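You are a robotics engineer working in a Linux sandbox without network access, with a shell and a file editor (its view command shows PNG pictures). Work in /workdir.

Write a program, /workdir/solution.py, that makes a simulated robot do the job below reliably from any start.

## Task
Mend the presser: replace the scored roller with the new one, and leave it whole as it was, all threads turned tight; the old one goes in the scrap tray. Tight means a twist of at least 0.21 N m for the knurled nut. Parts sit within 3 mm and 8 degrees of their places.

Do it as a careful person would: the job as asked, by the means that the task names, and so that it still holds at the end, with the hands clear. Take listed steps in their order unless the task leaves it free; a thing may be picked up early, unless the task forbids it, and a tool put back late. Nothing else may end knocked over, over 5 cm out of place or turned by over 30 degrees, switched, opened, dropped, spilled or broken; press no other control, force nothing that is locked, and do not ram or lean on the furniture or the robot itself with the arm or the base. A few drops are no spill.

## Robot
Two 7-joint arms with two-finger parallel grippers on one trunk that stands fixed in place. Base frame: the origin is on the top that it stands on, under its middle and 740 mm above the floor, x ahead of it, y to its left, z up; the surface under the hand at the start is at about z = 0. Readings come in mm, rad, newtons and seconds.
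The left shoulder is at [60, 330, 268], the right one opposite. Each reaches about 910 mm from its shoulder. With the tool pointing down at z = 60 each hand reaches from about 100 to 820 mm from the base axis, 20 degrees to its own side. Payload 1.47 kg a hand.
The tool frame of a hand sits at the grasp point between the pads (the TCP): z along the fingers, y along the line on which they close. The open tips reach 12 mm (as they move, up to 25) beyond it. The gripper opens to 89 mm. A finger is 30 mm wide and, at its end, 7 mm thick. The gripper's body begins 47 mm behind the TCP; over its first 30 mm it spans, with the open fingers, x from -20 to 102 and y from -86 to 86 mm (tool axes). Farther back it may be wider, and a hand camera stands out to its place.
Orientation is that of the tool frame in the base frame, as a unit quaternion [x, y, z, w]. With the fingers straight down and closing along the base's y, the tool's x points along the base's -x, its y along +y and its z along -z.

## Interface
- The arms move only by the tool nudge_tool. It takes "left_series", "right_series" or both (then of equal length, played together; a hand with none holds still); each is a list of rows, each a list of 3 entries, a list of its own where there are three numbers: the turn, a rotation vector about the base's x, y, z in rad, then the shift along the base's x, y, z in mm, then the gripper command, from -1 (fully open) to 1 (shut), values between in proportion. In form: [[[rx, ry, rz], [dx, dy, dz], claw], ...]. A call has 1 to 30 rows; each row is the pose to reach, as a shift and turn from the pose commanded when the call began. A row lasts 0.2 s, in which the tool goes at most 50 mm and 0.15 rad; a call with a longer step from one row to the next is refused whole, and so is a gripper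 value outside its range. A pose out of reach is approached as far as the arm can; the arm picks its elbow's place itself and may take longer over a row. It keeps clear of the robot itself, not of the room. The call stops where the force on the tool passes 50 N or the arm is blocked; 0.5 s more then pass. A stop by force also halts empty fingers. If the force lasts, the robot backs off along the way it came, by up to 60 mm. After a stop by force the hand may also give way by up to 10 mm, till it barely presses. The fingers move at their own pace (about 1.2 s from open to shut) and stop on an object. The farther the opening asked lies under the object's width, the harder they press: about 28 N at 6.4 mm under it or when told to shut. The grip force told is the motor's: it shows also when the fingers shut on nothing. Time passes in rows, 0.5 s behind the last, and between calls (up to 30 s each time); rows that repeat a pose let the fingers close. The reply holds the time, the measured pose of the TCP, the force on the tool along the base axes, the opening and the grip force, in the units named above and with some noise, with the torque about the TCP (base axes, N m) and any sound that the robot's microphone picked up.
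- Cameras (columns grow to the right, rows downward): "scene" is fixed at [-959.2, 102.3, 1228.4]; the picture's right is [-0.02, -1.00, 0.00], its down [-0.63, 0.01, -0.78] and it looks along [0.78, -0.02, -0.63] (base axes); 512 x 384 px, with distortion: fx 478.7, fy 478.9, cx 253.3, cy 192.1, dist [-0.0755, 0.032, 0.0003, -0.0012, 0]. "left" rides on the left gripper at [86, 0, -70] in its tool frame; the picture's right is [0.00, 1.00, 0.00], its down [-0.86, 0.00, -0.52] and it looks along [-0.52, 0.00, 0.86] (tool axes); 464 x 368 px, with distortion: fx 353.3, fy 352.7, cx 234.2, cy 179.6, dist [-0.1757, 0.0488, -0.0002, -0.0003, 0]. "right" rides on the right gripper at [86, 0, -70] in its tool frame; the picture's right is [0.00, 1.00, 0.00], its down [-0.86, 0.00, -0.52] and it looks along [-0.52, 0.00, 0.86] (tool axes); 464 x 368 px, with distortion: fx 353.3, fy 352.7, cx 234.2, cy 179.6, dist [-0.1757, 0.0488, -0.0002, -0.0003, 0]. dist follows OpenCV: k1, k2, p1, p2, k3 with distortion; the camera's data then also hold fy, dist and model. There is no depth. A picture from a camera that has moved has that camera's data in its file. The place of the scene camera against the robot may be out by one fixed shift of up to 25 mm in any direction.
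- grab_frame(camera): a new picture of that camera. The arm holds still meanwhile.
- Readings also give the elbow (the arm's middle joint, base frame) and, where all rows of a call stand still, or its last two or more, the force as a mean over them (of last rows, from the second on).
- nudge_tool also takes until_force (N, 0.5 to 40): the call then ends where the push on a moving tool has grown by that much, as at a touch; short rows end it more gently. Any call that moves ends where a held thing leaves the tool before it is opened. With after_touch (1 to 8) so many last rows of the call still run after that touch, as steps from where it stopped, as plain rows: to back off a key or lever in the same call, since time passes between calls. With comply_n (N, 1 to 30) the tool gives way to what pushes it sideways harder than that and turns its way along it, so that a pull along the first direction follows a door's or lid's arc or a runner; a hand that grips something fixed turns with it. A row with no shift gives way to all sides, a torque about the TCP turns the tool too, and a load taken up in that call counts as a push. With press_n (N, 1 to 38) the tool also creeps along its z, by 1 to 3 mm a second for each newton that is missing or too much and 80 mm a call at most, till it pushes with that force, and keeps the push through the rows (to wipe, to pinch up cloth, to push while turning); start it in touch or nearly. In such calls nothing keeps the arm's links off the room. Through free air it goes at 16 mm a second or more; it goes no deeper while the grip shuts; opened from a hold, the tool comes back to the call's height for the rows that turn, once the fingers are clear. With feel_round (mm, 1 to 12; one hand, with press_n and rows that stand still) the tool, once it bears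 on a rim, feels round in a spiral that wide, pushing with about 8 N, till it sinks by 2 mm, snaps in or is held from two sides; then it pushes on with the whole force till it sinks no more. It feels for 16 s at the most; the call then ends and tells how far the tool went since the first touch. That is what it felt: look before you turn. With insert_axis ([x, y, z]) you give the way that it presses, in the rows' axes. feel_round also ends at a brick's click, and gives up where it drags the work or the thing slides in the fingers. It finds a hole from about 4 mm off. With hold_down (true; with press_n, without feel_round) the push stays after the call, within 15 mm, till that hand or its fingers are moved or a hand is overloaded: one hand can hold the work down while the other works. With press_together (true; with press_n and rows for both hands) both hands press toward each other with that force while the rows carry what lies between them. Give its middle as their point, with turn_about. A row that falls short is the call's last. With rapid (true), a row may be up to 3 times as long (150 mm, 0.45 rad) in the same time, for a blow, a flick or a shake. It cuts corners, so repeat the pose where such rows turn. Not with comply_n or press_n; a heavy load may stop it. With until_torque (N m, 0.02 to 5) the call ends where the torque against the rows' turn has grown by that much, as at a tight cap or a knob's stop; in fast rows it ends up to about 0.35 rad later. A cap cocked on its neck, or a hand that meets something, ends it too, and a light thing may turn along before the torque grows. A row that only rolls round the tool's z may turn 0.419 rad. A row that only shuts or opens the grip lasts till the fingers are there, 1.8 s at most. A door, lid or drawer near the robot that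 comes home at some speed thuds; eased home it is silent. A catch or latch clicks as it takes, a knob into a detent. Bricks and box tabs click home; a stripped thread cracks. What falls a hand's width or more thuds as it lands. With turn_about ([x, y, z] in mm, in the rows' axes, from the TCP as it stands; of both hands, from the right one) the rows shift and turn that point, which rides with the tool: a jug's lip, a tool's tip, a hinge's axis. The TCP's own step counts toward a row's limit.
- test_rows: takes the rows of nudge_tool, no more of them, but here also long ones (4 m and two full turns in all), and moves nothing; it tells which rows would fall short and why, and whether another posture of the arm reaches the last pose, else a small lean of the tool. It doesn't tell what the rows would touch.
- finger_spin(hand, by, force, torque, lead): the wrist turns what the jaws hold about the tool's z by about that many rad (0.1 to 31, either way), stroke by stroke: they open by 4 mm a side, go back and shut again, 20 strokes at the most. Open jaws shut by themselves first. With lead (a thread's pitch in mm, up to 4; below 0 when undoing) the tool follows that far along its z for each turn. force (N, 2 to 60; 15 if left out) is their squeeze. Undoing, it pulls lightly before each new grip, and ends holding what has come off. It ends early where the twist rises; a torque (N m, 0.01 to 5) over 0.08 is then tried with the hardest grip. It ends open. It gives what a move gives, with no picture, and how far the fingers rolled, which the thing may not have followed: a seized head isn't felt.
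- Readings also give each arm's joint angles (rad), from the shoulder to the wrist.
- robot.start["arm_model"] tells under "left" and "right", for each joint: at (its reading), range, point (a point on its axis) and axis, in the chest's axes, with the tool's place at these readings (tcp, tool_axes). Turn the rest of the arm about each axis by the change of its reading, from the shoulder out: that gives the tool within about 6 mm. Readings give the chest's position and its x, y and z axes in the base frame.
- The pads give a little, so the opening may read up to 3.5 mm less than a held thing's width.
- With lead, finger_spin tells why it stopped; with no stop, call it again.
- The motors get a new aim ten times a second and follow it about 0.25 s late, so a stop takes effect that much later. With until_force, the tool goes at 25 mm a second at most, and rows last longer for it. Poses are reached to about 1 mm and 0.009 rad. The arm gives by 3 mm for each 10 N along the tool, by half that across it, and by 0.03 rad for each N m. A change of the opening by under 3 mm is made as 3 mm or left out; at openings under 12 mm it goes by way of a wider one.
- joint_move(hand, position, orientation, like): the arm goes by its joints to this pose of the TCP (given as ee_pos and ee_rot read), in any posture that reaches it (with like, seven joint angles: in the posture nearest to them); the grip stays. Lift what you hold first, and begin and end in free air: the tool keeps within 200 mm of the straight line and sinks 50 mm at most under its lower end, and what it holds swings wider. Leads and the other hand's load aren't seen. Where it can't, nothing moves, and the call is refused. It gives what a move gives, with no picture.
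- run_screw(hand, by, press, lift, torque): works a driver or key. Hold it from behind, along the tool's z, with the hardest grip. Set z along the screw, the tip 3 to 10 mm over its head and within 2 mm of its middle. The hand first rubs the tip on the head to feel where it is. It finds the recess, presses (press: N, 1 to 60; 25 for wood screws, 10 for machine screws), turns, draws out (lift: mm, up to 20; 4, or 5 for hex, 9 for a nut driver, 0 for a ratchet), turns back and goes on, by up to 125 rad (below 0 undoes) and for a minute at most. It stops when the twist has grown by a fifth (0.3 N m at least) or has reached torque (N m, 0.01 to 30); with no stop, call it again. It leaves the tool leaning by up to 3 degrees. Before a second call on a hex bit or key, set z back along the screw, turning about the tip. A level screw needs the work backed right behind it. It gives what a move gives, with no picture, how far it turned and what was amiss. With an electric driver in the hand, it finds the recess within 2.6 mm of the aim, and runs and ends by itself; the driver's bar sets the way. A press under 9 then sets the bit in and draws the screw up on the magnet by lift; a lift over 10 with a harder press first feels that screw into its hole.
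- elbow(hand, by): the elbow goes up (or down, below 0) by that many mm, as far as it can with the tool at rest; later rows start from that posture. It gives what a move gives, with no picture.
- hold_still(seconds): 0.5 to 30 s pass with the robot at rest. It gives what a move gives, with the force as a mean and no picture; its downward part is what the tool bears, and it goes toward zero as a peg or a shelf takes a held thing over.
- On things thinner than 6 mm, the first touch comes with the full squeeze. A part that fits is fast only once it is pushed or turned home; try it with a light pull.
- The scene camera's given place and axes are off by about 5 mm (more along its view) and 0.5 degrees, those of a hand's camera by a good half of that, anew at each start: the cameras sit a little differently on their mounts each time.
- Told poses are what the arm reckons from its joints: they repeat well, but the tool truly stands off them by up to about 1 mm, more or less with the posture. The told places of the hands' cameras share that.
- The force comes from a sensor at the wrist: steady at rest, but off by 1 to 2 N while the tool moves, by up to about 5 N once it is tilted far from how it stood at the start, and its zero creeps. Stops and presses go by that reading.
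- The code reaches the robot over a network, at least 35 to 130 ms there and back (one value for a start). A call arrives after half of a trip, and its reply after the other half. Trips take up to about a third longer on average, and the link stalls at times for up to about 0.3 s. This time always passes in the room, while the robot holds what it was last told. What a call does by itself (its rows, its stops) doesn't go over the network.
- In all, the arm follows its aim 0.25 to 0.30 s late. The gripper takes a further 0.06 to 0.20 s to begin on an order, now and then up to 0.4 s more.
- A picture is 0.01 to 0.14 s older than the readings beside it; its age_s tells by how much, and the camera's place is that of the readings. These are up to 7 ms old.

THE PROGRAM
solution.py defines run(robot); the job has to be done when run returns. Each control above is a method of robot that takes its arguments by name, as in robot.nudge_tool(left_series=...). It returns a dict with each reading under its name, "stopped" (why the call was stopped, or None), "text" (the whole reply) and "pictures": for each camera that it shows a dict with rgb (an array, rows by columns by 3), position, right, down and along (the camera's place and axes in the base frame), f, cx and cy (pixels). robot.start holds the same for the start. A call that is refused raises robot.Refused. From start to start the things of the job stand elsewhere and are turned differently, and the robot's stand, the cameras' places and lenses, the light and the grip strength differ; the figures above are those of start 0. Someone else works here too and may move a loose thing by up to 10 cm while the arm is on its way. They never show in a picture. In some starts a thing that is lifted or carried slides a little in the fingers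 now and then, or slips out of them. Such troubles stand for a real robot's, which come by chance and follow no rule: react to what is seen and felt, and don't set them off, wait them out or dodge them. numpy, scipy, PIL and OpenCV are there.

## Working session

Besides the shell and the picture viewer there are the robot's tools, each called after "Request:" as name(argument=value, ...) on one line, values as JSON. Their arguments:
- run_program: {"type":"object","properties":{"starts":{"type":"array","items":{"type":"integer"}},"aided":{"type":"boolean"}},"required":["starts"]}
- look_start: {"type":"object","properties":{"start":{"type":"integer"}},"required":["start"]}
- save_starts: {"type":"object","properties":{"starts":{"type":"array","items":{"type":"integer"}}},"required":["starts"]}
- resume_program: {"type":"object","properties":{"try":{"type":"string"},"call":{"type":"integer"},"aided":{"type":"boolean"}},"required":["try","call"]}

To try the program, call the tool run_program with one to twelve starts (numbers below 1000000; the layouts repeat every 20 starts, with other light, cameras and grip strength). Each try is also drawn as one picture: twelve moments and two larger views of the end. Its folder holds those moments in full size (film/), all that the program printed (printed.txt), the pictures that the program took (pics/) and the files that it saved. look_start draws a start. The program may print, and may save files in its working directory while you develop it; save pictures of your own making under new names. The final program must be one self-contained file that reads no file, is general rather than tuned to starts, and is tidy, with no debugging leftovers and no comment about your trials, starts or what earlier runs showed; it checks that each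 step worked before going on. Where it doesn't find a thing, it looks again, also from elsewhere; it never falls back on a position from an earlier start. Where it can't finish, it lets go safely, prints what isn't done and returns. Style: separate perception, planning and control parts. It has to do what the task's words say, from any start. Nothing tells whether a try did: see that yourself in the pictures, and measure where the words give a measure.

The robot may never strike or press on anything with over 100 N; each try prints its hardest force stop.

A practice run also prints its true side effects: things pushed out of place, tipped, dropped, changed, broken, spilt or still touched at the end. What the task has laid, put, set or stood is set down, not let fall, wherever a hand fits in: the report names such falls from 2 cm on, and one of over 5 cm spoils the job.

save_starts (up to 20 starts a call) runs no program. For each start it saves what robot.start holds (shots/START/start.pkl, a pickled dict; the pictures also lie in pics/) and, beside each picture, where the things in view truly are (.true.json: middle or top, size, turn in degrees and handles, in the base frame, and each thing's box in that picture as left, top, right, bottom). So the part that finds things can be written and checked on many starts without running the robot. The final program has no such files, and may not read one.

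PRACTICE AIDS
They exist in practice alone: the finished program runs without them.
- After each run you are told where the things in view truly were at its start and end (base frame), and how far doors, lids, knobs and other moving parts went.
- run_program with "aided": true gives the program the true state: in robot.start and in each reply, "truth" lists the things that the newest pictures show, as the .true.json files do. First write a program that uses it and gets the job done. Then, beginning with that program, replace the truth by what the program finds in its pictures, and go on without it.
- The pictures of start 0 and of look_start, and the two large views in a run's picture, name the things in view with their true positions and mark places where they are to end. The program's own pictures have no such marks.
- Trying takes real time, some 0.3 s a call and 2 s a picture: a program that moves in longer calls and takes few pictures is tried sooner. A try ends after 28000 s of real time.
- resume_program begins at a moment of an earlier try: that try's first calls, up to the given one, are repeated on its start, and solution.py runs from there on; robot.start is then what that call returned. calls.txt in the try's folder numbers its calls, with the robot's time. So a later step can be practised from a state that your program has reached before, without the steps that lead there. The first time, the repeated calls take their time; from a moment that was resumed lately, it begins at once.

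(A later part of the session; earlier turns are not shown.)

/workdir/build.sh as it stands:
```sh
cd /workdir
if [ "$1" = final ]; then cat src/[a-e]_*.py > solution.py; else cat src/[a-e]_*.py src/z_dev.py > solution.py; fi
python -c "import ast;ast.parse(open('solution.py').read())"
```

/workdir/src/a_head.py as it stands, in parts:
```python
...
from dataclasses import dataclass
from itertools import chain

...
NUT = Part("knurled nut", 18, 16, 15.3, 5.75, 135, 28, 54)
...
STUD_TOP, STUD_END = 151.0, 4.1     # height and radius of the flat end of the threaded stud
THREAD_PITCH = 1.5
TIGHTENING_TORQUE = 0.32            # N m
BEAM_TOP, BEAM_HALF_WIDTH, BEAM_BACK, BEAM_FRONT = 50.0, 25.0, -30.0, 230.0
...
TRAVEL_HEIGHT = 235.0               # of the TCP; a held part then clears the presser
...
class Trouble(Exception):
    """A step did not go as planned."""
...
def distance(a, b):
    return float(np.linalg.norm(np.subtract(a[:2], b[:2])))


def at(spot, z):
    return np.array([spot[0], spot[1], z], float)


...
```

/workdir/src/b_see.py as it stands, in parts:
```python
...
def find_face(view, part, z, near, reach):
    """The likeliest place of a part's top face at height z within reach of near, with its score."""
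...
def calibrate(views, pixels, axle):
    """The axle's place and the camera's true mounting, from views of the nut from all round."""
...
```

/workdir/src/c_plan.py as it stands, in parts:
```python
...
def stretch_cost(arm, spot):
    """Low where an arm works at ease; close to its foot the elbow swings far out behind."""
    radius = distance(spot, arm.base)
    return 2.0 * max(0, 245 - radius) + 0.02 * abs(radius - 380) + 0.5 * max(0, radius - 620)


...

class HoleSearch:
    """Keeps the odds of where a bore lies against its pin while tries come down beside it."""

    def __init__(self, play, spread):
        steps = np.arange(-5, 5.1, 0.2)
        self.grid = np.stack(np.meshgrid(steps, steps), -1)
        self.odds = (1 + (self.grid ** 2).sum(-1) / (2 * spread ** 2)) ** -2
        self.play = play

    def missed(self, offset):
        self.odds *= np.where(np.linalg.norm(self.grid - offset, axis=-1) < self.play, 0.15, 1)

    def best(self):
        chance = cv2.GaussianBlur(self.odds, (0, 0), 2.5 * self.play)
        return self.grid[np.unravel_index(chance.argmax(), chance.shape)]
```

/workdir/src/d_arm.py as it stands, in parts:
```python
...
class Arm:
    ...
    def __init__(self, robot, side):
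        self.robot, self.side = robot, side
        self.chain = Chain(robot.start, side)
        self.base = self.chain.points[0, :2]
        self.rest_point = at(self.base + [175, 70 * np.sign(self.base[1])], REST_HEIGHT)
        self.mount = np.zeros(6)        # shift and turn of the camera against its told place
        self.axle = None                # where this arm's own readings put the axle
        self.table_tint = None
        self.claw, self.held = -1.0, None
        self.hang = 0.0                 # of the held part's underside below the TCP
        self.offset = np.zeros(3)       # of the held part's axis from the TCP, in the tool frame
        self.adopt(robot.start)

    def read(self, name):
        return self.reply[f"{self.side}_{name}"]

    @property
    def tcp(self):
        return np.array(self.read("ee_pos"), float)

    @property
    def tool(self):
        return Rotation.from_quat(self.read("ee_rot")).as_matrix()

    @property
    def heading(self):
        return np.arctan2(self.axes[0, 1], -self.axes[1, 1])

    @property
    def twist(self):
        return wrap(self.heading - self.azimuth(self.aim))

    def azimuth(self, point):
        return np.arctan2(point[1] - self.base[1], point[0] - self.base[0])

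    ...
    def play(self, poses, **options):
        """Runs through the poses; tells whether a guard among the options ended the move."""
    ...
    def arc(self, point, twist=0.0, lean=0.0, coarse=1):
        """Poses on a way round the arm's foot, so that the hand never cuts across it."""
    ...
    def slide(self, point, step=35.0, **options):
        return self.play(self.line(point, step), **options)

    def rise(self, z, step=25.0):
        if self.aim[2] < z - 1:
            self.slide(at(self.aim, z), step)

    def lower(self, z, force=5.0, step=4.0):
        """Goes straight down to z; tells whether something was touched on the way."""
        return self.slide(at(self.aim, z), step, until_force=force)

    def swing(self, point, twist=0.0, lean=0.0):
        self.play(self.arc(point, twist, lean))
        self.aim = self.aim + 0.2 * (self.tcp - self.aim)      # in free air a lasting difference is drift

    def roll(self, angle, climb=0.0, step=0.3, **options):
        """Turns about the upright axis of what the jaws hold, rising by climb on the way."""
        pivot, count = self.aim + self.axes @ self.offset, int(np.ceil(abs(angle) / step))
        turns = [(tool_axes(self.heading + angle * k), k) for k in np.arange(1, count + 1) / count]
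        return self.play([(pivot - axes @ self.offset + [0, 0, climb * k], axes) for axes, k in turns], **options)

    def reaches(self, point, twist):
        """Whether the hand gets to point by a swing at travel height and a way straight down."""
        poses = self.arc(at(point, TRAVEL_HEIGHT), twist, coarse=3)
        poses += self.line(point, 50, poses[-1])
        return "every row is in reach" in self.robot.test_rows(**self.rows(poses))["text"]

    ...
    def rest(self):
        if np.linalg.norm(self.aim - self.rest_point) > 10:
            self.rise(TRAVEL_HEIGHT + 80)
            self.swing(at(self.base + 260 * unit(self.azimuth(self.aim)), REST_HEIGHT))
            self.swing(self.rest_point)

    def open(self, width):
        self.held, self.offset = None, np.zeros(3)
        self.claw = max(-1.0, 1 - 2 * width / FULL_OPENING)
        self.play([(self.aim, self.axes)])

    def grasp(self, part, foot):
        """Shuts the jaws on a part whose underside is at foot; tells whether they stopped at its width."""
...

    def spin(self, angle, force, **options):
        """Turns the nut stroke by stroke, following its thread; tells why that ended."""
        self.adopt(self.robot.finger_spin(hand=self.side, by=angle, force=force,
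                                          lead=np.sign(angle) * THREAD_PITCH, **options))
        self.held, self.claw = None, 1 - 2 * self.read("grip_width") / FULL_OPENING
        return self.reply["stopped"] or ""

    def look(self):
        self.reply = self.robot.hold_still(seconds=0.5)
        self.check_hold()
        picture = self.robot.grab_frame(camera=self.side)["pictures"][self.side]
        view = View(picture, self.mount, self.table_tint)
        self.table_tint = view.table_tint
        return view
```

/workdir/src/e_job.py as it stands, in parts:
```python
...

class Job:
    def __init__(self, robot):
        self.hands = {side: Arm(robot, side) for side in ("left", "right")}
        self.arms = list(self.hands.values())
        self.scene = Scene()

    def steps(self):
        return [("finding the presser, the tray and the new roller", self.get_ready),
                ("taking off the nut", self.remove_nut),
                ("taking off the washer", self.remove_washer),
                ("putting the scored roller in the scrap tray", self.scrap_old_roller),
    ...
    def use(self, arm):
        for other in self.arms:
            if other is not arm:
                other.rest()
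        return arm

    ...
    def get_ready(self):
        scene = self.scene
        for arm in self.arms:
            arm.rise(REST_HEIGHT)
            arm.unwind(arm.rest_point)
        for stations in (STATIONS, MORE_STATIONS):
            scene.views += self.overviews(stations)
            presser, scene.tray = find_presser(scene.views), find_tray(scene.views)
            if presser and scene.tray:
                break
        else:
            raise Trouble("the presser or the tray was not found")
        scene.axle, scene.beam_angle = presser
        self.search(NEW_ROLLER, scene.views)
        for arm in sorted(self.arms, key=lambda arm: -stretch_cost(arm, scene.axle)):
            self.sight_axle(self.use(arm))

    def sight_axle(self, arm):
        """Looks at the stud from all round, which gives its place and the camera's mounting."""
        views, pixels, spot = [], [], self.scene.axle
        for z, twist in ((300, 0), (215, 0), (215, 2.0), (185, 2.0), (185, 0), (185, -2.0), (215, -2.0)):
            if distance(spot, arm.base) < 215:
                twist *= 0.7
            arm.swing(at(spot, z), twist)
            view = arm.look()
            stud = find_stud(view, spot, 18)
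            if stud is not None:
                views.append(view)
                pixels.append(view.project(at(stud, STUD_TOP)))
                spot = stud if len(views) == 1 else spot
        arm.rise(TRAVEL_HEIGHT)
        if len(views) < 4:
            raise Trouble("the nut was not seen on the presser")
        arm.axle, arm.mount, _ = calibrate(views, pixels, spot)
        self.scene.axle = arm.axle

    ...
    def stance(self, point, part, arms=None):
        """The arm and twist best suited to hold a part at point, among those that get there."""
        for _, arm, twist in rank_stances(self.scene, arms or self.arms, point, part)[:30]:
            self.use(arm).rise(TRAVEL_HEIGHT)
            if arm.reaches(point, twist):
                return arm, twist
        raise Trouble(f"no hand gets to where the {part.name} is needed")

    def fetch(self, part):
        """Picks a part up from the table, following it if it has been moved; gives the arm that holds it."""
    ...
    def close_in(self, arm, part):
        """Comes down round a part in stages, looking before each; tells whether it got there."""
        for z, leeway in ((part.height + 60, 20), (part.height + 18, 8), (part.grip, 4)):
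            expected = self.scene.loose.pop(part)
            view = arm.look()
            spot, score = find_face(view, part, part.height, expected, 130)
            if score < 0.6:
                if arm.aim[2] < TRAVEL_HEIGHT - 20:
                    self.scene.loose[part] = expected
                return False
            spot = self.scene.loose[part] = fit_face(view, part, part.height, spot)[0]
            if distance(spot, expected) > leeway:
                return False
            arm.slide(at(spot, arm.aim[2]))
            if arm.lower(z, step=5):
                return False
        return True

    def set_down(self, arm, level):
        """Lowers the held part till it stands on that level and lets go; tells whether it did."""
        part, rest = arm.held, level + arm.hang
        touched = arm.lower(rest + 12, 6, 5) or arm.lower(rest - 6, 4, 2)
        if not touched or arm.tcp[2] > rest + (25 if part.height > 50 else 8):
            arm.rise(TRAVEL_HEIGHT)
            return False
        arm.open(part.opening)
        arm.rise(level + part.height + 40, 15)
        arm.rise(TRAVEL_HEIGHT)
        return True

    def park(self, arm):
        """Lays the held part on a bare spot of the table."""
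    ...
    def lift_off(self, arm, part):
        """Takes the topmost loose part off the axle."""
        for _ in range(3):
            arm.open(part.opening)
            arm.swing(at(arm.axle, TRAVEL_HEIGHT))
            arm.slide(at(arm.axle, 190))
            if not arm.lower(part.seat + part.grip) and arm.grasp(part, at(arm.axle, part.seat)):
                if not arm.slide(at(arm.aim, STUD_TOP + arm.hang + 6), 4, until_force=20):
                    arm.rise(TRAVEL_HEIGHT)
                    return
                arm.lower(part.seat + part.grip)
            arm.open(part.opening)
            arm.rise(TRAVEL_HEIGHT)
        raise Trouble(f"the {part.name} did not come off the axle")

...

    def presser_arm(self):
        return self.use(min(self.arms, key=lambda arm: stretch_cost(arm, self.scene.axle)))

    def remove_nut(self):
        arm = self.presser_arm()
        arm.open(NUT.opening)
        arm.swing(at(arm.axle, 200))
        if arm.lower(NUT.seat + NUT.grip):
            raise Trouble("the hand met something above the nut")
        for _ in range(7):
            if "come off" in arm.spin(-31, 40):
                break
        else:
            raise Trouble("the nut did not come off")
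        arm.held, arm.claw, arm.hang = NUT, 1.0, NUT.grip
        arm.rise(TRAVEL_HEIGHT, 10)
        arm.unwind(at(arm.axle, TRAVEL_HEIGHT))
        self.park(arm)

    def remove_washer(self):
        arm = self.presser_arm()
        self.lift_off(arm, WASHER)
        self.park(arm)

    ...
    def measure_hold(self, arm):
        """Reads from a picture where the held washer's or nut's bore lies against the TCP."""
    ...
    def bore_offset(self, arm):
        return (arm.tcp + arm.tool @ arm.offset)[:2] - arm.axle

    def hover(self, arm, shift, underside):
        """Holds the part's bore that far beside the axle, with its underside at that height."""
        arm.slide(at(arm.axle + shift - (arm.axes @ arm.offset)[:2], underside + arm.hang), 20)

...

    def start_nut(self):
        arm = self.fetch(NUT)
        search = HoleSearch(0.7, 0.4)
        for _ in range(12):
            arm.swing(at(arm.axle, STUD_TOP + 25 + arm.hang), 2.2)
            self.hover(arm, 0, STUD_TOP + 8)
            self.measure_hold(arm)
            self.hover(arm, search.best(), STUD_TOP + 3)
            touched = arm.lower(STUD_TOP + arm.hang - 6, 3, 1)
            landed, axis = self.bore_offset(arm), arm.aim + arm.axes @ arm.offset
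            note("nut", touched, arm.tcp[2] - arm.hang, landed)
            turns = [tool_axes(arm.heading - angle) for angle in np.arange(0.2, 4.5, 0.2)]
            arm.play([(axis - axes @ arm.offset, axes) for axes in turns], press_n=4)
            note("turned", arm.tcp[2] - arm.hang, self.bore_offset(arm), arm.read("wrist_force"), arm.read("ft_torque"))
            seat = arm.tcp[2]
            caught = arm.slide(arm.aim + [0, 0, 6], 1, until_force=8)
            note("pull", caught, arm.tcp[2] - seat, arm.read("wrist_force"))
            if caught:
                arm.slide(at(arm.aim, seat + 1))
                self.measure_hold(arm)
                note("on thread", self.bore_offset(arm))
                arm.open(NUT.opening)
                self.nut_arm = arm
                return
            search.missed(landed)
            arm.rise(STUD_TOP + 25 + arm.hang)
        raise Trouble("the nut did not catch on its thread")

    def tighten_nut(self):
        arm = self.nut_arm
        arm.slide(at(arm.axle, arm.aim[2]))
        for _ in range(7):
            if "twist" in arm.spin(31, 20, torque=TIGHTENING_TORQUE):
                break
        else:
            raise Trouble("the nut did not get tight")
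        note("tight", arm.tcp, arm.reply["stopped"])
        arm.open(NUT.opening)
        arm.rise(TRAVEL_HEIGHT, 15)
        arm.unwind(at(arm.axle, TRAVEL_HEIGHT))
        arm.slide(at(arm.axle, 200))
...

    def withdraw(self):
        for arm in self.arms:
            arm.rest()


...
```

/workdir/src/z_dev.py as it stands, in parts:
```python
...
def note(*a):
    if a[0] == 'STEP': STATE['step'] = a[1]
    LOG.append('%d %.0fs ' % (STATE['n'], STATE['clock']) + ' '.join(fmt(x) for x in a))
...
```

Request:
resume_program(try="runs/014_start21", call=215, aided=true)

```text
start 21: the program ran to its end; ended at 660 s after 78 calls; force stops 0; side effects: none; picture: runs/015_start21/film.png
truly, at the start (base frame, mm): roller middle [116.0, -169.0, 35.0], turned -19.0 degrees; retaining washer middle [188.0, 10.0, 131.0], turned -135.0 degrees; knurled nut middle [188.0, 10.0, 144.0], turned -135.0 degrees; scored roller middle [188.0, 10.0, 91.0], turned -135.0 degrees; scrap top [309.0, 215.0, 4.0], turned -119.0 degrees; leaflet middle [521.0, 99.0, 133.0], turned -136.0 degrees; scrap tray middle [309.0, 215.0, 20.0], turned -119.0 degrees
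truly, at the end (base frame, mm): roller middle [116.0, -169.0, 35.0], turned -19.0 degrees; retaining washer middle [187.0, 10.0, 131.0], turned 114.0 degrees; knurled nut middle [188.0, 10.0, 144.0], turned 41.0 degrees; scored roller middle [188.0, 10.0, 91.0], turned -135.0 degrees; scrap top [309.0, 215.0, 4.0], turned -119.0 degrees; scrap tray middle [309.0, 215.0, 20.0], turned -119.0 degrees; leaflet middle [521.0, 99.0, 133.0], turned -136.0 degrees
se -2.00 545.2 [0.20 -0.30] under 135.9 F [-0.7, -1.3, 0.6] T 0.01 w 32.0 27.2 h -45.1 []
[([188.0, 10.0, 147.0], 115.0, 0)]
grip 555.5 [-0.30 -0.20] under 136.4 F [0.0, -2.3, 0.5] T 0.02 w 30.7 28.3 h -176.1 []
torq False -2.00 561.9 [0.20 -0.50] under 135.3 F [-0.5, -1.5, 0.2] T 0.0 w 30.7 28.1 h -45.1 []
[([188.0, 10.0, 146.0], -114.0, 0)]
grip 572.2 [0.10 -0.40] under 135.1 F [-0.5, -1.1, 0.4] T 0.0 w 31.7 27.8 h -176.2 []
torq False -2.00 580.6 [0.10 0.00] under 134.2 F [0.3, 0.3, -1.7] T -0.02 w 31.7 27.9 h -45.0 []
[([188.0, 10.0, 145.0], 17.0, 0)]
grip 591.7 [0.00 -0.10] under 135.9 F [-0.5, -2.5, 0.7] T 0.01 w 31.7 28.0 h -176.1 []
torq False -2.00 598.9 [0.20 -0.20] under 134.7 F [0.0, 0.1, 0.4] T -0.03 w 31.7 28.4 h -45.5 []
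[([188.0, 10.0, 144.0], 148.0, 0)]
grip 609.8 [0.00 0.00] under 135.8 F [-0.5, -3.0, 0.4] T 0.02 w 30.4 28.0 h -176.2 []
torq True 0.33 613.0 [0.10 0.10] under 135.4 F [-1.0, -1.2, 0.3] T -0.12 w 30.4 28.2 h 88.2 []
[([188.0, 10.0, 144.0], 52.0, 0)]
grip 617.7 [0.10 -0.10] under 135.1 F [-0.5, -1.1, 0.4] T -0.01 w 30.7 27.9 h 126.8 []
torq 0.15 True 0.96 618.8 [0.00 0.00] under 135.1 F [-0.6, -0.9, 0.2] T -0.2 w 30.4 27.7 h 124.6 []
[([188.0, 10.0, 144.0], 52.0, 0)]
grip 622.5 [0.00 0.00] under 135.0 F [-0.3, -1.8, 0.4] T 0.0 w 30.7 27.6 h 126.9 []
torq 0.20 True 0.94 623.7 [0.00 0.00] under 135.0 F [-1.0, -1.2, 0.6] T -0.18 w 30.4 28.0 h 123.1 []
[([188.0, 10.0, 144.0], 50.0, 0)]
grip 627.4 [-0.10 0.00] under 134.9 F [-0.7, -1.5, 0.3] T -0.03 w 31.4 27.7 h 127.2 []
torq 0.25 True 0.91 628.7 [0.00 0.10] under 134.9 F [-0.9, -1.6, 0.7] T -0.27 w 30.4 28.4 h 121.7 []
[([188.0, 10.0, 144.0], 49.0, 0)]
grip 632.4 [-0.10 0.00] under 134.9 F [-1.0, -2.4, 1.1] T -0.01 w 31.4 27.7 h 127.3 []
torq 0.30 True 0.89 633.8 [-0.10 0.20] under 134.9 F [-1.3, -1.2, 0.5] T -0.19 w 30.4 27.9 h 120.3 []
[([188.0, 10.0, 144.0], 48.0, 0)]
grip 637.5 [-0.10 0.20] under 134.8 F [-0.8, -1.6, 0.0] T 0.0 w 31.4 28.0 h 127.3 []
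torq 0.35 True 0.86 639.2 [-0.50 0.80] under 135.1 F [-1.0, -1.1, 0.4] T -0.26 w 30.4 27.7 h 118.6 []
[([188.0, 10.0, 144.0], 47.0, 0)]
grip 643.1 [0.10 -0.30] under 134.8 F [-0.1, -0.5, 0.2] T 0.02 w 31.7 28.6 h 126.9 []
torq 0.45 True 0.82 644.9 [-0.10 0.00] under 134.8 F [-1.1, -1.1, 0.6] T -0.26 w 30.4 27.9 h 116.1 []
[([188.0, 10.0, 144.0], 45.0, 0)]
the twist at the wrist rose to the torque asked for 0.175
spin 660.2 [0.10 -0.20] under 134.6 F [-0.3, -1.1, 0.6] T 0.0 w 47.9 0.0 h 114.0 []
[([188.0, 10.0, 144.0], 41.0, 0)]
```

```bash
cd /workdir && python - <<'E'
s=open('src/d_arm.py').read()
a=s.index('    def spin('); b=s.index('    def look(')
s=s[:a]+s[b:]
s=s.replace('''        self.table_tint = None
        self.claw''','''        self.twists = (0.0, 0.0)        # between which it can work at the axle
        self.table_tint = None
        self.claw''')
s=s.replace('''    def azimuth(self, point):''','''    @property
    def mid_twist(self):
        return sum(self.twists) / 2

    @property
    def stroke(self):
        return self.twists[1] - self.twists[0]

    def azimuth(self, point):''')
s=s.replace('''        self.play(self.arc(point, twist, lean))
        self.aim = self.aim + 0.2 * (self.tcp - self.aim)      # in free air a lasting difference is drift
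''','''        self.play(self.arc(point, twist, lean))
        self.aim = self.aim + 0.15 * (self.tcp - self.aim)     # in free air a lasting difference is drift
''')
open('src/d_arm.py','w').write(s)

s=open('src/e_job.py').read()
s=s.replace('''        for arm in sorted(self.arms, key=lambda arm: -stretch_cost(arm, scene.axle)):
            self.sight_axle(self.use(arm))
''','''        for arm in self.arms:
            self.use(arm).rest()
            arm.twists = longest_run(TWISTS, [arm.reaches(at(scene.axle, NUT.seat + NUT.grip), t) for t in TWISTS])
            note("twists", arm.side, arm.twists)
        self.workers = sorted((arm for arm in self.arms if arm.stroke > 1.3),
                              key=lambda arm: (arm.stroke < 3, stretch_cost(arm, scene.axle)))
        if not self.workers:
            raise Trouble("no hand gets to the nut")
        for arm in reversed(self.workers):
            self.sight_axle(self.use(arm))
''')
s=s.replace('''        for z, twist in ((300, 0), (215, 0), (215, 2.0), (185, 2.0), (185, 0), (185, -2.0), (215, -2.0)):
            if distance(spot, arm.base) < 215:
                twist *= 0.7
''','''        (low, high), middle = arm.twists, arm.mid_twist
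        for z, twist in ((300, middle), (215, middle), (215, high), (185, high), (185, middle), (185, low), (215, low)):
''')
s=s.replace("arm.axle, arm.mount, _ = calibrate(views, pixels, spot)","arm.axle, arm.mount, miss = calibrate(views, pixels, spot)\n        note('cal', arm.side, len(views), arm.axle, arm.mount[:3], np.degrees(arm.mount[3:]), miss)")
s=s.replace("arms or self.arms, point","arms or self.workers, point")
s=s.replace('''            if arm.reaches(point, twist):
                return arm, twist''','''            if arm.reaches(point, twist):
                note("stance", part.name, arm.side, twist, _, point)
                return arm, twist''')
s=s.replace('''            spot, score = find_face(view, part, part.height, expected, 130)
''','''            spot, score = find_face(view, part, part.height, expected, 130)
            note("see", part.name, score, spot - expected)
''')
s=s.replace('''        if not touched or arm.tcp[2] > rest''','''        note("down", part.name, touched, arm.tcp[2] - rest)
        if not touched or arm.tcp[2] > rest''')
s=s.replace("arm.swing(at(arm.axle, TRAVEL_HEIGHT))","arm.swing(at(arm.axle, TRAVEL_HEIGHT), arm.mid_twist)")
a=s.index('    def presser_arm'); b=s.index('    def remove_washer')
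s=s[:a]+'''    def regrip_nut(self, arm, underside, twist):
        """Opens, turns back to that twist and takes the nut on the stud anew."""
        arm.open(NUT.opening - 6)
        arm.swing(at(arm.axle, underside + NUT.grip), twist)
        if not arm.grasp(NUT, at(arm.axle, underside)):
            raise Trouble("the nut is not between the jaws")
        arm.offset = np.zeros(3)

    def nut_holds(self, arm):
        """Pulls lightly at the nut; tells whether the thread kept it."""
        before = arm.aim
        holds = arm.slide(before + [0, 0, 9], 1.5, until_force=6)
        if holds:
            arm.slide(before)
        return holds

    def remove_nut(self):
        arm = self.use(self.workers[0])
        arm.open(NUT.opening)
        arm.swing(at(arm.axle, 200), arm.twists[0])
        if arm.lower(NUT.seat + NUT.grip):
            raise Trouble("the hand met something above the nut")
        underside, climb = NUT.seat, arm.stroke * THREAD_PITCH / (2 * np.pi)
        for _ in range(int(2.5 * THREAD_LENGTH / climb)):
            self.regrip_nut(arm, underside, arm.twists[0])
            arm.roll(arm.stroke, climb + 0.5, 0.2)
            underside = min(underside + climb, NUT.seat + THREAD_LENGTH)
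            note("undo", underside, arm.read("wrist_force"), arm.read("ft_torque"), arm.read("grip_width"))
            if underside > NUT.seat + THREAD_LENGTH - 3 and not self.nut_holds(arm):
                break
        else:
            raise Trouble("the nut did not come off")
        arm.rise(TRAVEL_HEIGHT, 10)
        self.park(arm)

'''+s[b:]
s=s.replace("arm = self.presser_arm()","arm = self.use(self.workers[0])")
a=s.index('    def start_nut'); b=s.index('    def withdraw')
s=s[:a]+'''    def start_nut(self):
        arm = self.nut_arm = self.fetch(NUT)
        mouth = NUT.seat + THREAD_LENGTH
        arm.swing(at(arm.axle, TRAVEL_HEIGHT), arm.twists[1])
        for _ in range(6):
            arm.swing(at(arm.axle, STUD_TOP + 12 + arm.hang), arm.twists[1])
            self.measure_hold(arm)
            self.hover(arm, 0, STUD_TOP + 3)
            touched = arm.lower(mouth + arm.hang - 3, 3, 1)
            note("nut", touched, arm.tcp[2] - arm.hang, self.bore_offset(arm))
            if arm.tcp[2] - arm.hang > mouth + 2.5:
                arm.play([(arm.aim, arm.axes)] * 3, press_n=8, feel_round=4)
                note("felt", arm.tcp[2] - arm.hang, self.bore_offset(arm), arm.reply["stopped"])
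            arm.roll(-arm.stroke, 0, 0.15, press_n=4)
            note("turned", arm.tcp[2] - arm.hang, self.bore_offset(arm), arm.read("wrist_force"), arm.read("ft_torque"))
            if self.nut_holds(arm):
                self.measure_hold(arm)
                note("on thread", self.bore_offset(arm))
                return
            arm.rise(STUD_TOP + 12 + arm.hang)
        raise Trouble("the nut did not catch on its thread")

    def tighten_nut(self):
        arm = self.nut_arm
        climb = arm.stroke * THREAD_PITCH / (2 * np.pi)
        underside = NUT.seat + THREAD_LENGTH - climb
        for _ in range(int(2 * THREAD_LENGTH / climb)):
            self.regrip_nut(arm, underside, arm.twists[1])
            drop = min(climb, underside - NUT.seat)
            snug = arm.roll(-arm.stroke, -drop, 0.14, until_torque=0.15)
            note("screw", underside, snug, arm.twist, arm.read("wrist_force"), arm.read("ft_torque"))
            underside -= drop
            if snug:
                break
        else:
            raise Trouble("the nut did not get tight")
        for _ in range(2):
            self.regrip_nut(arm, NUT.seat, arm.mid_twist + 0.6)
            tight = arm.roll(-1.2, 0, 0.04, until_torque=TIGHTENING_TORQUE)
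            note("tight", tight, arm.twist - arm.mid_twist - 0.6, arm.read("ft_torque"))
        arm.open(NUT.opening)
        arm.rise(200, 15)
        arm.look()

'''+s[b:]
s=s.replace('''

class Job:''','''
TWISTS = np.linspace(-2.1, 2.1, 13)


class Job:''',1)
open('src/e_job.py','w').write(s)
s=open('src/a_head.py').read()
s=s.replace("THREAD_PITCH = 1.5","THREAD_PITCH, THREAD_LENGTH = 1.5, 9.0").replace("TIGHTENING_TORQUE = 0.32 ","TIGHTENING_TORQUE = 0.38 ")
open('src/a_head.py','w').write(s)
s=open('src/c_plan.py').read()
s=s.replace('''class HoleSearch:''','''def longest_run(values, allowed):
    """First and last value of the longest unbroken run of allowed ones."""
    runs = [[value for value, _ in run] for ok, run in groupby(zip(values, allowed), lambda pair: pair[1]) if ok]
    run = max(runs, key=len, default=[0.0])
    return run[0], run[-1]


class HoleSearch:''')
open('src/c_plan.py','w').write(s)
E
sed -i 's/^from itertools import chain/from itertools import chain, groupby/' src/a_head.py; sh build.sh
```

```text
(no output)
```

Request:
run_program(starts=[21,32,23,27], aided=true)

```text
start 21: the program ran to its end; ended at 377 s after 234 calls; force stops 0; side effects: none; picture: runs/016_start21/film.png
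truly, at the start (base frame, mm): roller middle [116.0, -169.0, 35.0], turned -19.0 degrees; retaining washer middle [188.0, 10.0, 131.0], turned -135.0 degrees; knurled nut middle [188.0, 10.0, 144.0], turned -135.0 degrees; scored roller middle [188.0, 10.0, 91.0], turned -135.0 degrees; scrap top [309.0, 215.0, 4.0], turned -119.0 degrees; leaflet middle [521.0, 99.0, 133.0], turned -136.0 degrees; scrap tray middle [309.0, 215.0, 20.0], turned -119.0 degrees
truly, at the end (base frame, mm): roller middle [116.0, -169.0, 35.0], turned -19.0 degrees; retaining washer middle [289.0, 70.0, 4.0], turned -124.0 degrees; knurled nut middle [188.0, 110.0, 9.0], turned -171.0 degrees; scored roller middle [310.0, 212.0, 39.0], turned -106.0 degrees; scrap top [309.0, 215.0, 4.0], turned -119.0 degrees; scrap tray middle [309.0, 215.0, 20.0], turned -119.0 degrees
Stopped: the right arm stopped: stopped in row 6 (right hand): the arm was blocked (forearm on something outside); the commanded pose is now the measured one. Not done: fitting the new roller; refitting the washer; starting the nut; tightening the nut.
Traceback (most recent call last):
  File "solution.py", line 1061, in run
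    try: real_run(Spy(robot))
         ~~~~~~~~^^^^^^^^^^^^
  File "solution.py", line 1024, in run
    job.withdraw()
    ~~~~~~~~~~~~^^
  File "solution.py", line 1011, in withdraw
    arm.rest()
    ~~~~~~~~^^
  File "solution.py", line 626, in rest
    self.rise(TRAVEL_HEIGHT + 80)
    ~~~~~~~~~^^^^^^^^^^^^^^^^^^^^
  File "solution.py", line 588, in rise
    self.slide(at(self.aim, z), step)
    ~~~~~~~~~~^^^^^^^^^^^^^^^^^^^^^^^
  File "solution.py", line 584, in slide
    return self.play(self.line(point, step), **options)
           ~~~~~~~~~^^^^^^^^^^^^^^^^^^^^^^^^^^^^^^^^^^^
  File "solution.py", line 559, in play
    raise Trouble(f"the {self.side} arm stopped: {stopped or 'out of reach'}")
<run_path>.Trouble: the right arm stopped: stopped in row 2 (right hand): the arm was blocked (forearm on something outside); the commanded pose is now the measured one

start 32: the program ran to its end; ended at 664 s after 336 calls; force stops 0; side effects: none; picture: runs/016_start32/film.png
truly, at the start (base frame, mm): roller middle [177.0, -65.0, 35.0], turned 35.0 degrees; retaining washer middle [176.0, 190.0, 131.0], turned -90.0 degrees; knurled nut middle [176.0, 190.0, 144.0], turned -90.0 degrees; scored roller middle [176.0, 190.0, 91.0], turned -90.0 degrees; leaflet middle [486.0, 501.0, 133.0], turned -89.0 degrees; scrap tray middle [256.0, 486.0, 20.0], turned -65.0 degrees
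truly, at the end (base frame, mm): roller middle [176.0, 190.0, 91.0], turned 68.0 degrees; retaining washer middle [176.0, 189.0, 131.0], turned -89.0 degrees; knurled nut middle [176.0, 190.0, 144.0], turned -61.0 degrees; scored roller middle [259.0, 485.0, 39.0], turned -12.0 degrees; scrap top [256.0, 486.0, 4.0], turned -65.0 degrees; scrap tray middle [256.0, 486.0, 20.0], turned -65.0 degrees

start 23: the program ran to its end; ended at 695 s after 363 calls; force stops 0; side effects: none; picture: runs/016_start23/film.png
truly, at the start (base frame, mm): roller middle [39.0, -100.0, 35.0], turned 76.0 degrees; retaining washer middle [188.0, 10.0, 131.0], turned -135.0 degrees; knurled nut middle [188.0, 10.0, 144.0], turned -135.0 degrees; scored roller middle [188.0, 10.0, 91.0], turned -135.0 degrees; scrap top [249.0, 219.0, 4.0], turned -143.0 degrees; scrap tray middle [249.0, 219.0, 20.0], turned -143.0 degrees; leaflet middle [589.0, 151.0, 133.0], turned -155.0 degrees
truly, at the end (base frame, mm): roller middle [188.0, 10.0, 91.0], turned 74.0 degrees; retaining washer middle [188.0, 10.0, 131.0], turned -135.0 degrees; knurled nut middle [188.0, 10.0, 144.0], turned -132.0 degrees; scored roller middle [250.0, 218.0, 39.0], turned -113.0 degrees; scrap top [249.0, 219.0, 4.0], turned -143.0 degrees

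start 27: the program ran to its end; ended at 379 s after 242 calls; force stops 0; side effects: none; picture: runs/016_start27/film.png
truly, at the start (base frame, mm): roller middle [58.0, -144.0, 35.0], turned 129.0 degrees; retaining washer middle [188.0, 10.0, 131.0], turned -135.0 degrees; knurled nut middle [188.0, 10.0, 144.0], turned -135.0 degrees; scored roller middle [188.0, 10.0, 91.0], turned -135.0 degrees; scrap top [354.0, 105.0, 4.0], turned -95.0 degrees; scrap tray middle [354.0, 105.0, 20.0], turned -95.0 degrees; leaflet middle [642.0, 58.0, 133.0], turned -135.0 degrees
truly, at the end (base frame, mm): roller middle [58.0, -144.0, 35.0], turned 129.0 degrees; retaining washer middle [428.0, -150.0, 4.0], turned 157.0 degrees; knurled nut middle [188.0, 109.0, 9.0], turned -167.0 degrees; scored roller middle [355.0, 104.0, 39.0], turned -124.0 degrees; scrap top [354.0, 105.0, 4.0], turned -95.0 degrees; scrap tray middle [354.0, 105.0, 20.0], turned -95.0 degrees
Stopped: the right arm stopped: stopped in row 1 (right hand): the arm was blocked; the commanded pose is now the measured one. Not done: fitting the new roller; refitting the washer; starting the nut; tightening the nut.
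Traceback (most recent call last):
  File "solution.py", line 1061, in run
    try: real_run(Spy(robot))
         ~~~~~~~~^^^^^^^^^^^^
  File "solution.py", line 1024, in run
    job.withdraw()
    ~~~~~~~~~~~~^^
  File "solution.py", line 1011, in withdraw
    arm.rest()
    ~~~~~~~~^^
  File "solution.py", line 626, in rest
    self.rise(TRAVEL_HEIGHT + 80)
    ~~~~~~~~~^^^^^^^^^^^^^^^^^^^^
  File "solution.py", line 588, in rise
    self.slide(at(self.aim, z), step)
    ~~~~~~~~~~^^^^^^^^^^^^^^^^^^^^^^^
  File "solution.py", line 584, in slide
    return self.play(self.line(point, step), **options)
           ~~~~~~~~~^^^^^^^^^^^^^^^^^^^^^^^^^^^^^^^^^^^
  File "solution.py", line 559, in play
    raise Trouble(f"the {self.side} arm stopped: {stopped or 'out of reach'}")
<run_path>.Trouble: the right arm stopped: stopped in row 3 (right hand): the arm was blocked (forearm on something outside); the commanded pose is now the measured one
```

```bash
cd /workdir && ls runs | tail -20 && wc -l src/*.py && cat src/a_head.py src/c_plan.py
```

```text
010_start1
010_start2
010_start3
010_start4
010_start5
010_start6
010_start7
010_start8
010_start9
011_start21
011_start32
012_start21
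012_start32
013_start21
014_start21
015_start21
016_start21
016_start23
016_start27
016_start32
   80 src/a_head.py
  236 src/b_see.py
  128 src/c_plan.py
  206 src/d_arm.py
  374 src/e_job.py
   96 src/tmp_core.py
   40 src/z_dev.py
 1160 total
"""Mend the presser: take off nut, washer and scored roller, fit the new roller and rebuild.

Lengths are in mm and angles in rad, in the base frame unless stated otherwise. A hand's
"heading" is the way its camera side faces; its "twist" is that heading measured from the
line that runs from the arm's foot to the hand.
"""
from dataclasses import dataclass
from itertools import chain, groupby

import cv2
import numpy as np
from scipy.optimize import least_squares
from scipy.spatial.transform import Rotation


# ======================================================================================
# The things of the job
# ======================================================================================

@dataclass(frozen=True)
class Part:
    """A round part with a bore, as it stands upright."""
    name: str
    height: float
    radius: float       # at its widest
    face: float         # radius of the top face
    bore: float         # radius of the hole
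    seat: float         # height of its underside on the presser
    grip: float         # height of the TCP over its underside when it is held
    opening: float      # of the jaws, to pass round it


NUT = Part("knurled nut", 18, 16, 15.3, 5.75, 135, 28, 54)
WASHER = Part("retaining washer", 8, 22, 21.2, 5.9, 127, 25.5, 66)
NEW_ROLLER = Part("new roller", 70, 29, 17.4, 9.2, 56, 38, 80)
OLD_ROLLER = Part("scored roller", 70, 29, 17.4, 9.2, 56, 54, 80)

STUD_TOP, STUD_END = 151.0, 4.1     # height and radius of the flat end of the threaded stud
THREAD_PITCH, THREAD_LENGTH = 1.5, 9.0
TIGHTENING_TORQUE = 0.38            # N m
BEAM_TOP, BEAM_HALF_WIDTH, BEAM_BACK, BEAM_FRONT = 50.0, 25.0, -30.0, 230.0
TRAY_HALF, TRAY_RIM, TRAY_FLOOR = np.array([75.0, 65.0]), 40.0, 4.0

FULL_OPENING = 88.8
PALM = 47.0                         # from the TCP back to the gripper's body
TRAVEL_HEIGHT = 235.0               # of the TCP; a held part then clears the presser
SURVEY_HEIGHT = 420.0
REST_HEIGHT = 450.0
CAMERA_DOWN_LEAN = 0.54             # with this lean of the tool its camera looks straight down


class Trouble(Exception):
    """A step did not go as planned."""


class Lost(Trouble):
    """The held part is no longer between the jaws."""


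def wrap(angle):
    return (angle + np.pi) % (2 * np.pi) - np.pi


def unit(angle):
    return np.stack([np.cos(angle), np.sin(angle)], -1)


def distance(a, b):
    return float(np.linalg.norm(np.subtract(a[:2], b[:2])))


def at(spot, z):
    return np.array([spot[0], spot[1], z], float)


def tool_axes(heading, lean=0.0):
    """Axes (as columns) of a tool that points down, leant about its closing line."""
    c, s = unit(heading)
    level = np.array([[c, s, 0], [s, -c, 0], [0, 0, -1.0]])
    return level @ Rotation.from_rotvec([0, lean, 0]).as_matrix()


# ======================================================================================
# Planning
# ======================================================================================

@dataclass
class Block:
    """An upright obstacle: a rectangle with rounded corners, from the table up to top."""
    centre: np.ndarray
    half: tuple
    yaw: float
    rounding: float
    top: float

    def gap(self, points):
        """Distance of each point from the block, below zero inside it."""
        offset = points[..., :2] - self.centre
        local = np.abs(offset @ unit(np.array([self.yaw, self.yaw + np.pi / 2])).T) - self.half
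        level = np.linalg.norm(np.maximum(local, 0), axis=-1) + np.minimum(local.max(-1), 0)
        return np.maximum(level - self.rounding, points[..., 2] - self.top)


def post(centre, radius, top):
    return Block(np.array(centre[:2], float), (0, 0), 0.0, radius, top)


TRUNK = [post((0, 0), 47, 50), Block(np.array([-18.0, 0]), (92, 30), 0.0, 0, 108),
         post((0, 0), 25, 700), post((60, 330), 65, 400), post((60, -330), 65, 400)]


def hand_outline(opening):
    """Points on the underside of fingers, links, body and camera, in the tool frame."""
    half = opening / 2
    layers = [(-15, 15, half, half + 12, 22), (-15, 15, half, half + 28, -12),
              (-20, 20, 0, half + 42, -30), (-20, 102, 0, 45, -PALM), (-42, 115, 0, 50, -77)]
    return np.array([(x, side * y, z) for x0, x1, y0, y1, z in layers for side in (-1, 1)
                     for x in np.linspace(x0, x1, int((x1 - x0) / 15) + 2)
                     for y in np.linspace(y0, y1, int((y1 - y0) / 15) + 2)])


class Scene:
    """What has been seen: where the things are and where the table is bare."""

    def __init__(self):
        self.views = []
        self.axle = self.beam_angle = None
        self.tray = None
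        self.loose = {}

    def blocks(self, without=None):
        middle = self.axle + unit(self.beam_angle) * (BEAM_BACK + BEAM_FRONT) / 2
        clamps = self.axle + unit(self.beam_angle) * 140
        found = [Block(middle, ((BEAM_FRONT - BEAM_BACK) / 2, BEAM_HALF_WIDTH), self.beam_angle, 0, BEAM_TOP),
                 Block(clamps, (75, 58), self.beam_angle, 0, 75),
                 post(self.axle, OLD_ROLLER.radius, NUT.seat + NUT.height),
                 Block(self.tray[0], tuple(TRAY_HALF), self.tray[1], 0, TRAY_RIM)]
        return TRUNK + found + [post(spot, part.radius, part.height)
                                for part, spot in self.loose.items() if part is not without]

    def clearance(self, points, without=None):
        """Least distance of a set of points (last but one axis) from the known things."""
        return np.min([block.gap(points).min(-1) for block in self.blocks(without)], axis=0)

    def seen_free(self, points):
        """Whether a camera has seen bare table through each point."""
        return np.any([view.bare_behind(points) for view in self.views], axis=0)


def stretch_cost(arm, spot):
    """Low where an arm works at ease; close to its foot the elbow swings far out behind."""
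    radius = distance(spot, arm.base)
    return 2.0 * max(0, 245 - radius) + 0.02 * abs(radius - 380) + 0.5 * max(0, radius - 620)


def rank_stances(scene, arms, point, part, twists=np.radians(np.arange(-150, 151, 15))):
    """Ways to hold a part with the TCP at point, as (cost, arm, twist), best first."""
    outline = hand_outline(part.opening)
    stances = []
    for arm in arms:
        hands = np.array([outline @ tool_axes(arm.azimuth(point) + t).T for t in twists]) + point
        gaps = scene.clearance(hands, without=part)
        unseen = 1 - scene.seen_free(hands).mean(-1)
        costs = (np.maximum(0, 25 - gaps) + 8 * np.maximum(0, 4 - gaps) + 15 * unseen
                 + 3 * np.abs(twists) + stretch_cost(arm, point))
        stances += [(cost, arm, twist) for cost, twist in zip(costs, twists)]
    return sorted(stances, key=lambda stance: stance[0])


def rank_parking(scene, arm, part):
    """Bare spots near the presser to lay a part on, as (cost, spot, twist), best first."""
    steps = np.arange(-260, 261, 20.0)
    spots = scene.axle + np.stack(np.meshgrid(steps, steps), -1).reshape(-1, 2)
    patch = np.concatenate([r * unit(np.arange(12) * np.pi / 6) for r in (10, 28, 45)])
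    patches = np.insert(spots[:, None] + patch, 2, 0, axis=-1)
    usable = (scene.seen_free(patches).mean(-1) > 0.95) & (scene.clearance(patches, part) > 15)
    places = []
    for spot in spots[usable]:
        if stretch_cost(arm, spot) < 10:
            cost, _, twist = rank_stances(scene, [arm], at(spot, part.grip), part,
                                          np.radians([-90, -45, 0, 45, 90]))[0]
            crowding = sum(max(0, 130 - distance(spot, other)) for other in scene.loose.values())
            places.append((cost + 0.2 * crowding + 0.06 * distance(spot, scene.axle), spot, twist))
    return sorted(places, key=lambda place: place[0])


def longest_run(values, allowed):
    """First and last value of the longest unbroken run of allowed ones."""
    runs = [[value for value, _ in run] for ok, run in groupby(zip(values, allowed), lambda pair: pair[1]) if ok]
    run = max(runs, key=len, default=[0.0])
    return run[0], run[-1]


class HoleSearch:
    """Keeps the odds of where a bore lies against its pin while tries come down beside it."""

    def __init__(self, play, spread):
        steps = np.arange(-5, 5.1, 0.2)
        self.grid = np.stack(np.meshgrid(steps, steps), -1)
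        self.odds = (1 + (self.grid ** 2).sum(-1) / (2 * spread ** 2)) ** -2
        self.play = play

    def missed(self, offset):
        self.odds *= np.where(np.linalg.norm(self.grid - offset, axis=-1) < self.play, 0.15, 1)

    def best(self):
        chance = cv2.GaussianBlur(self.odds, (0, 0), 2.5 * self.play)
        return self.grid[np.unravel_index(chance.argmax(), chance.shape)]
```

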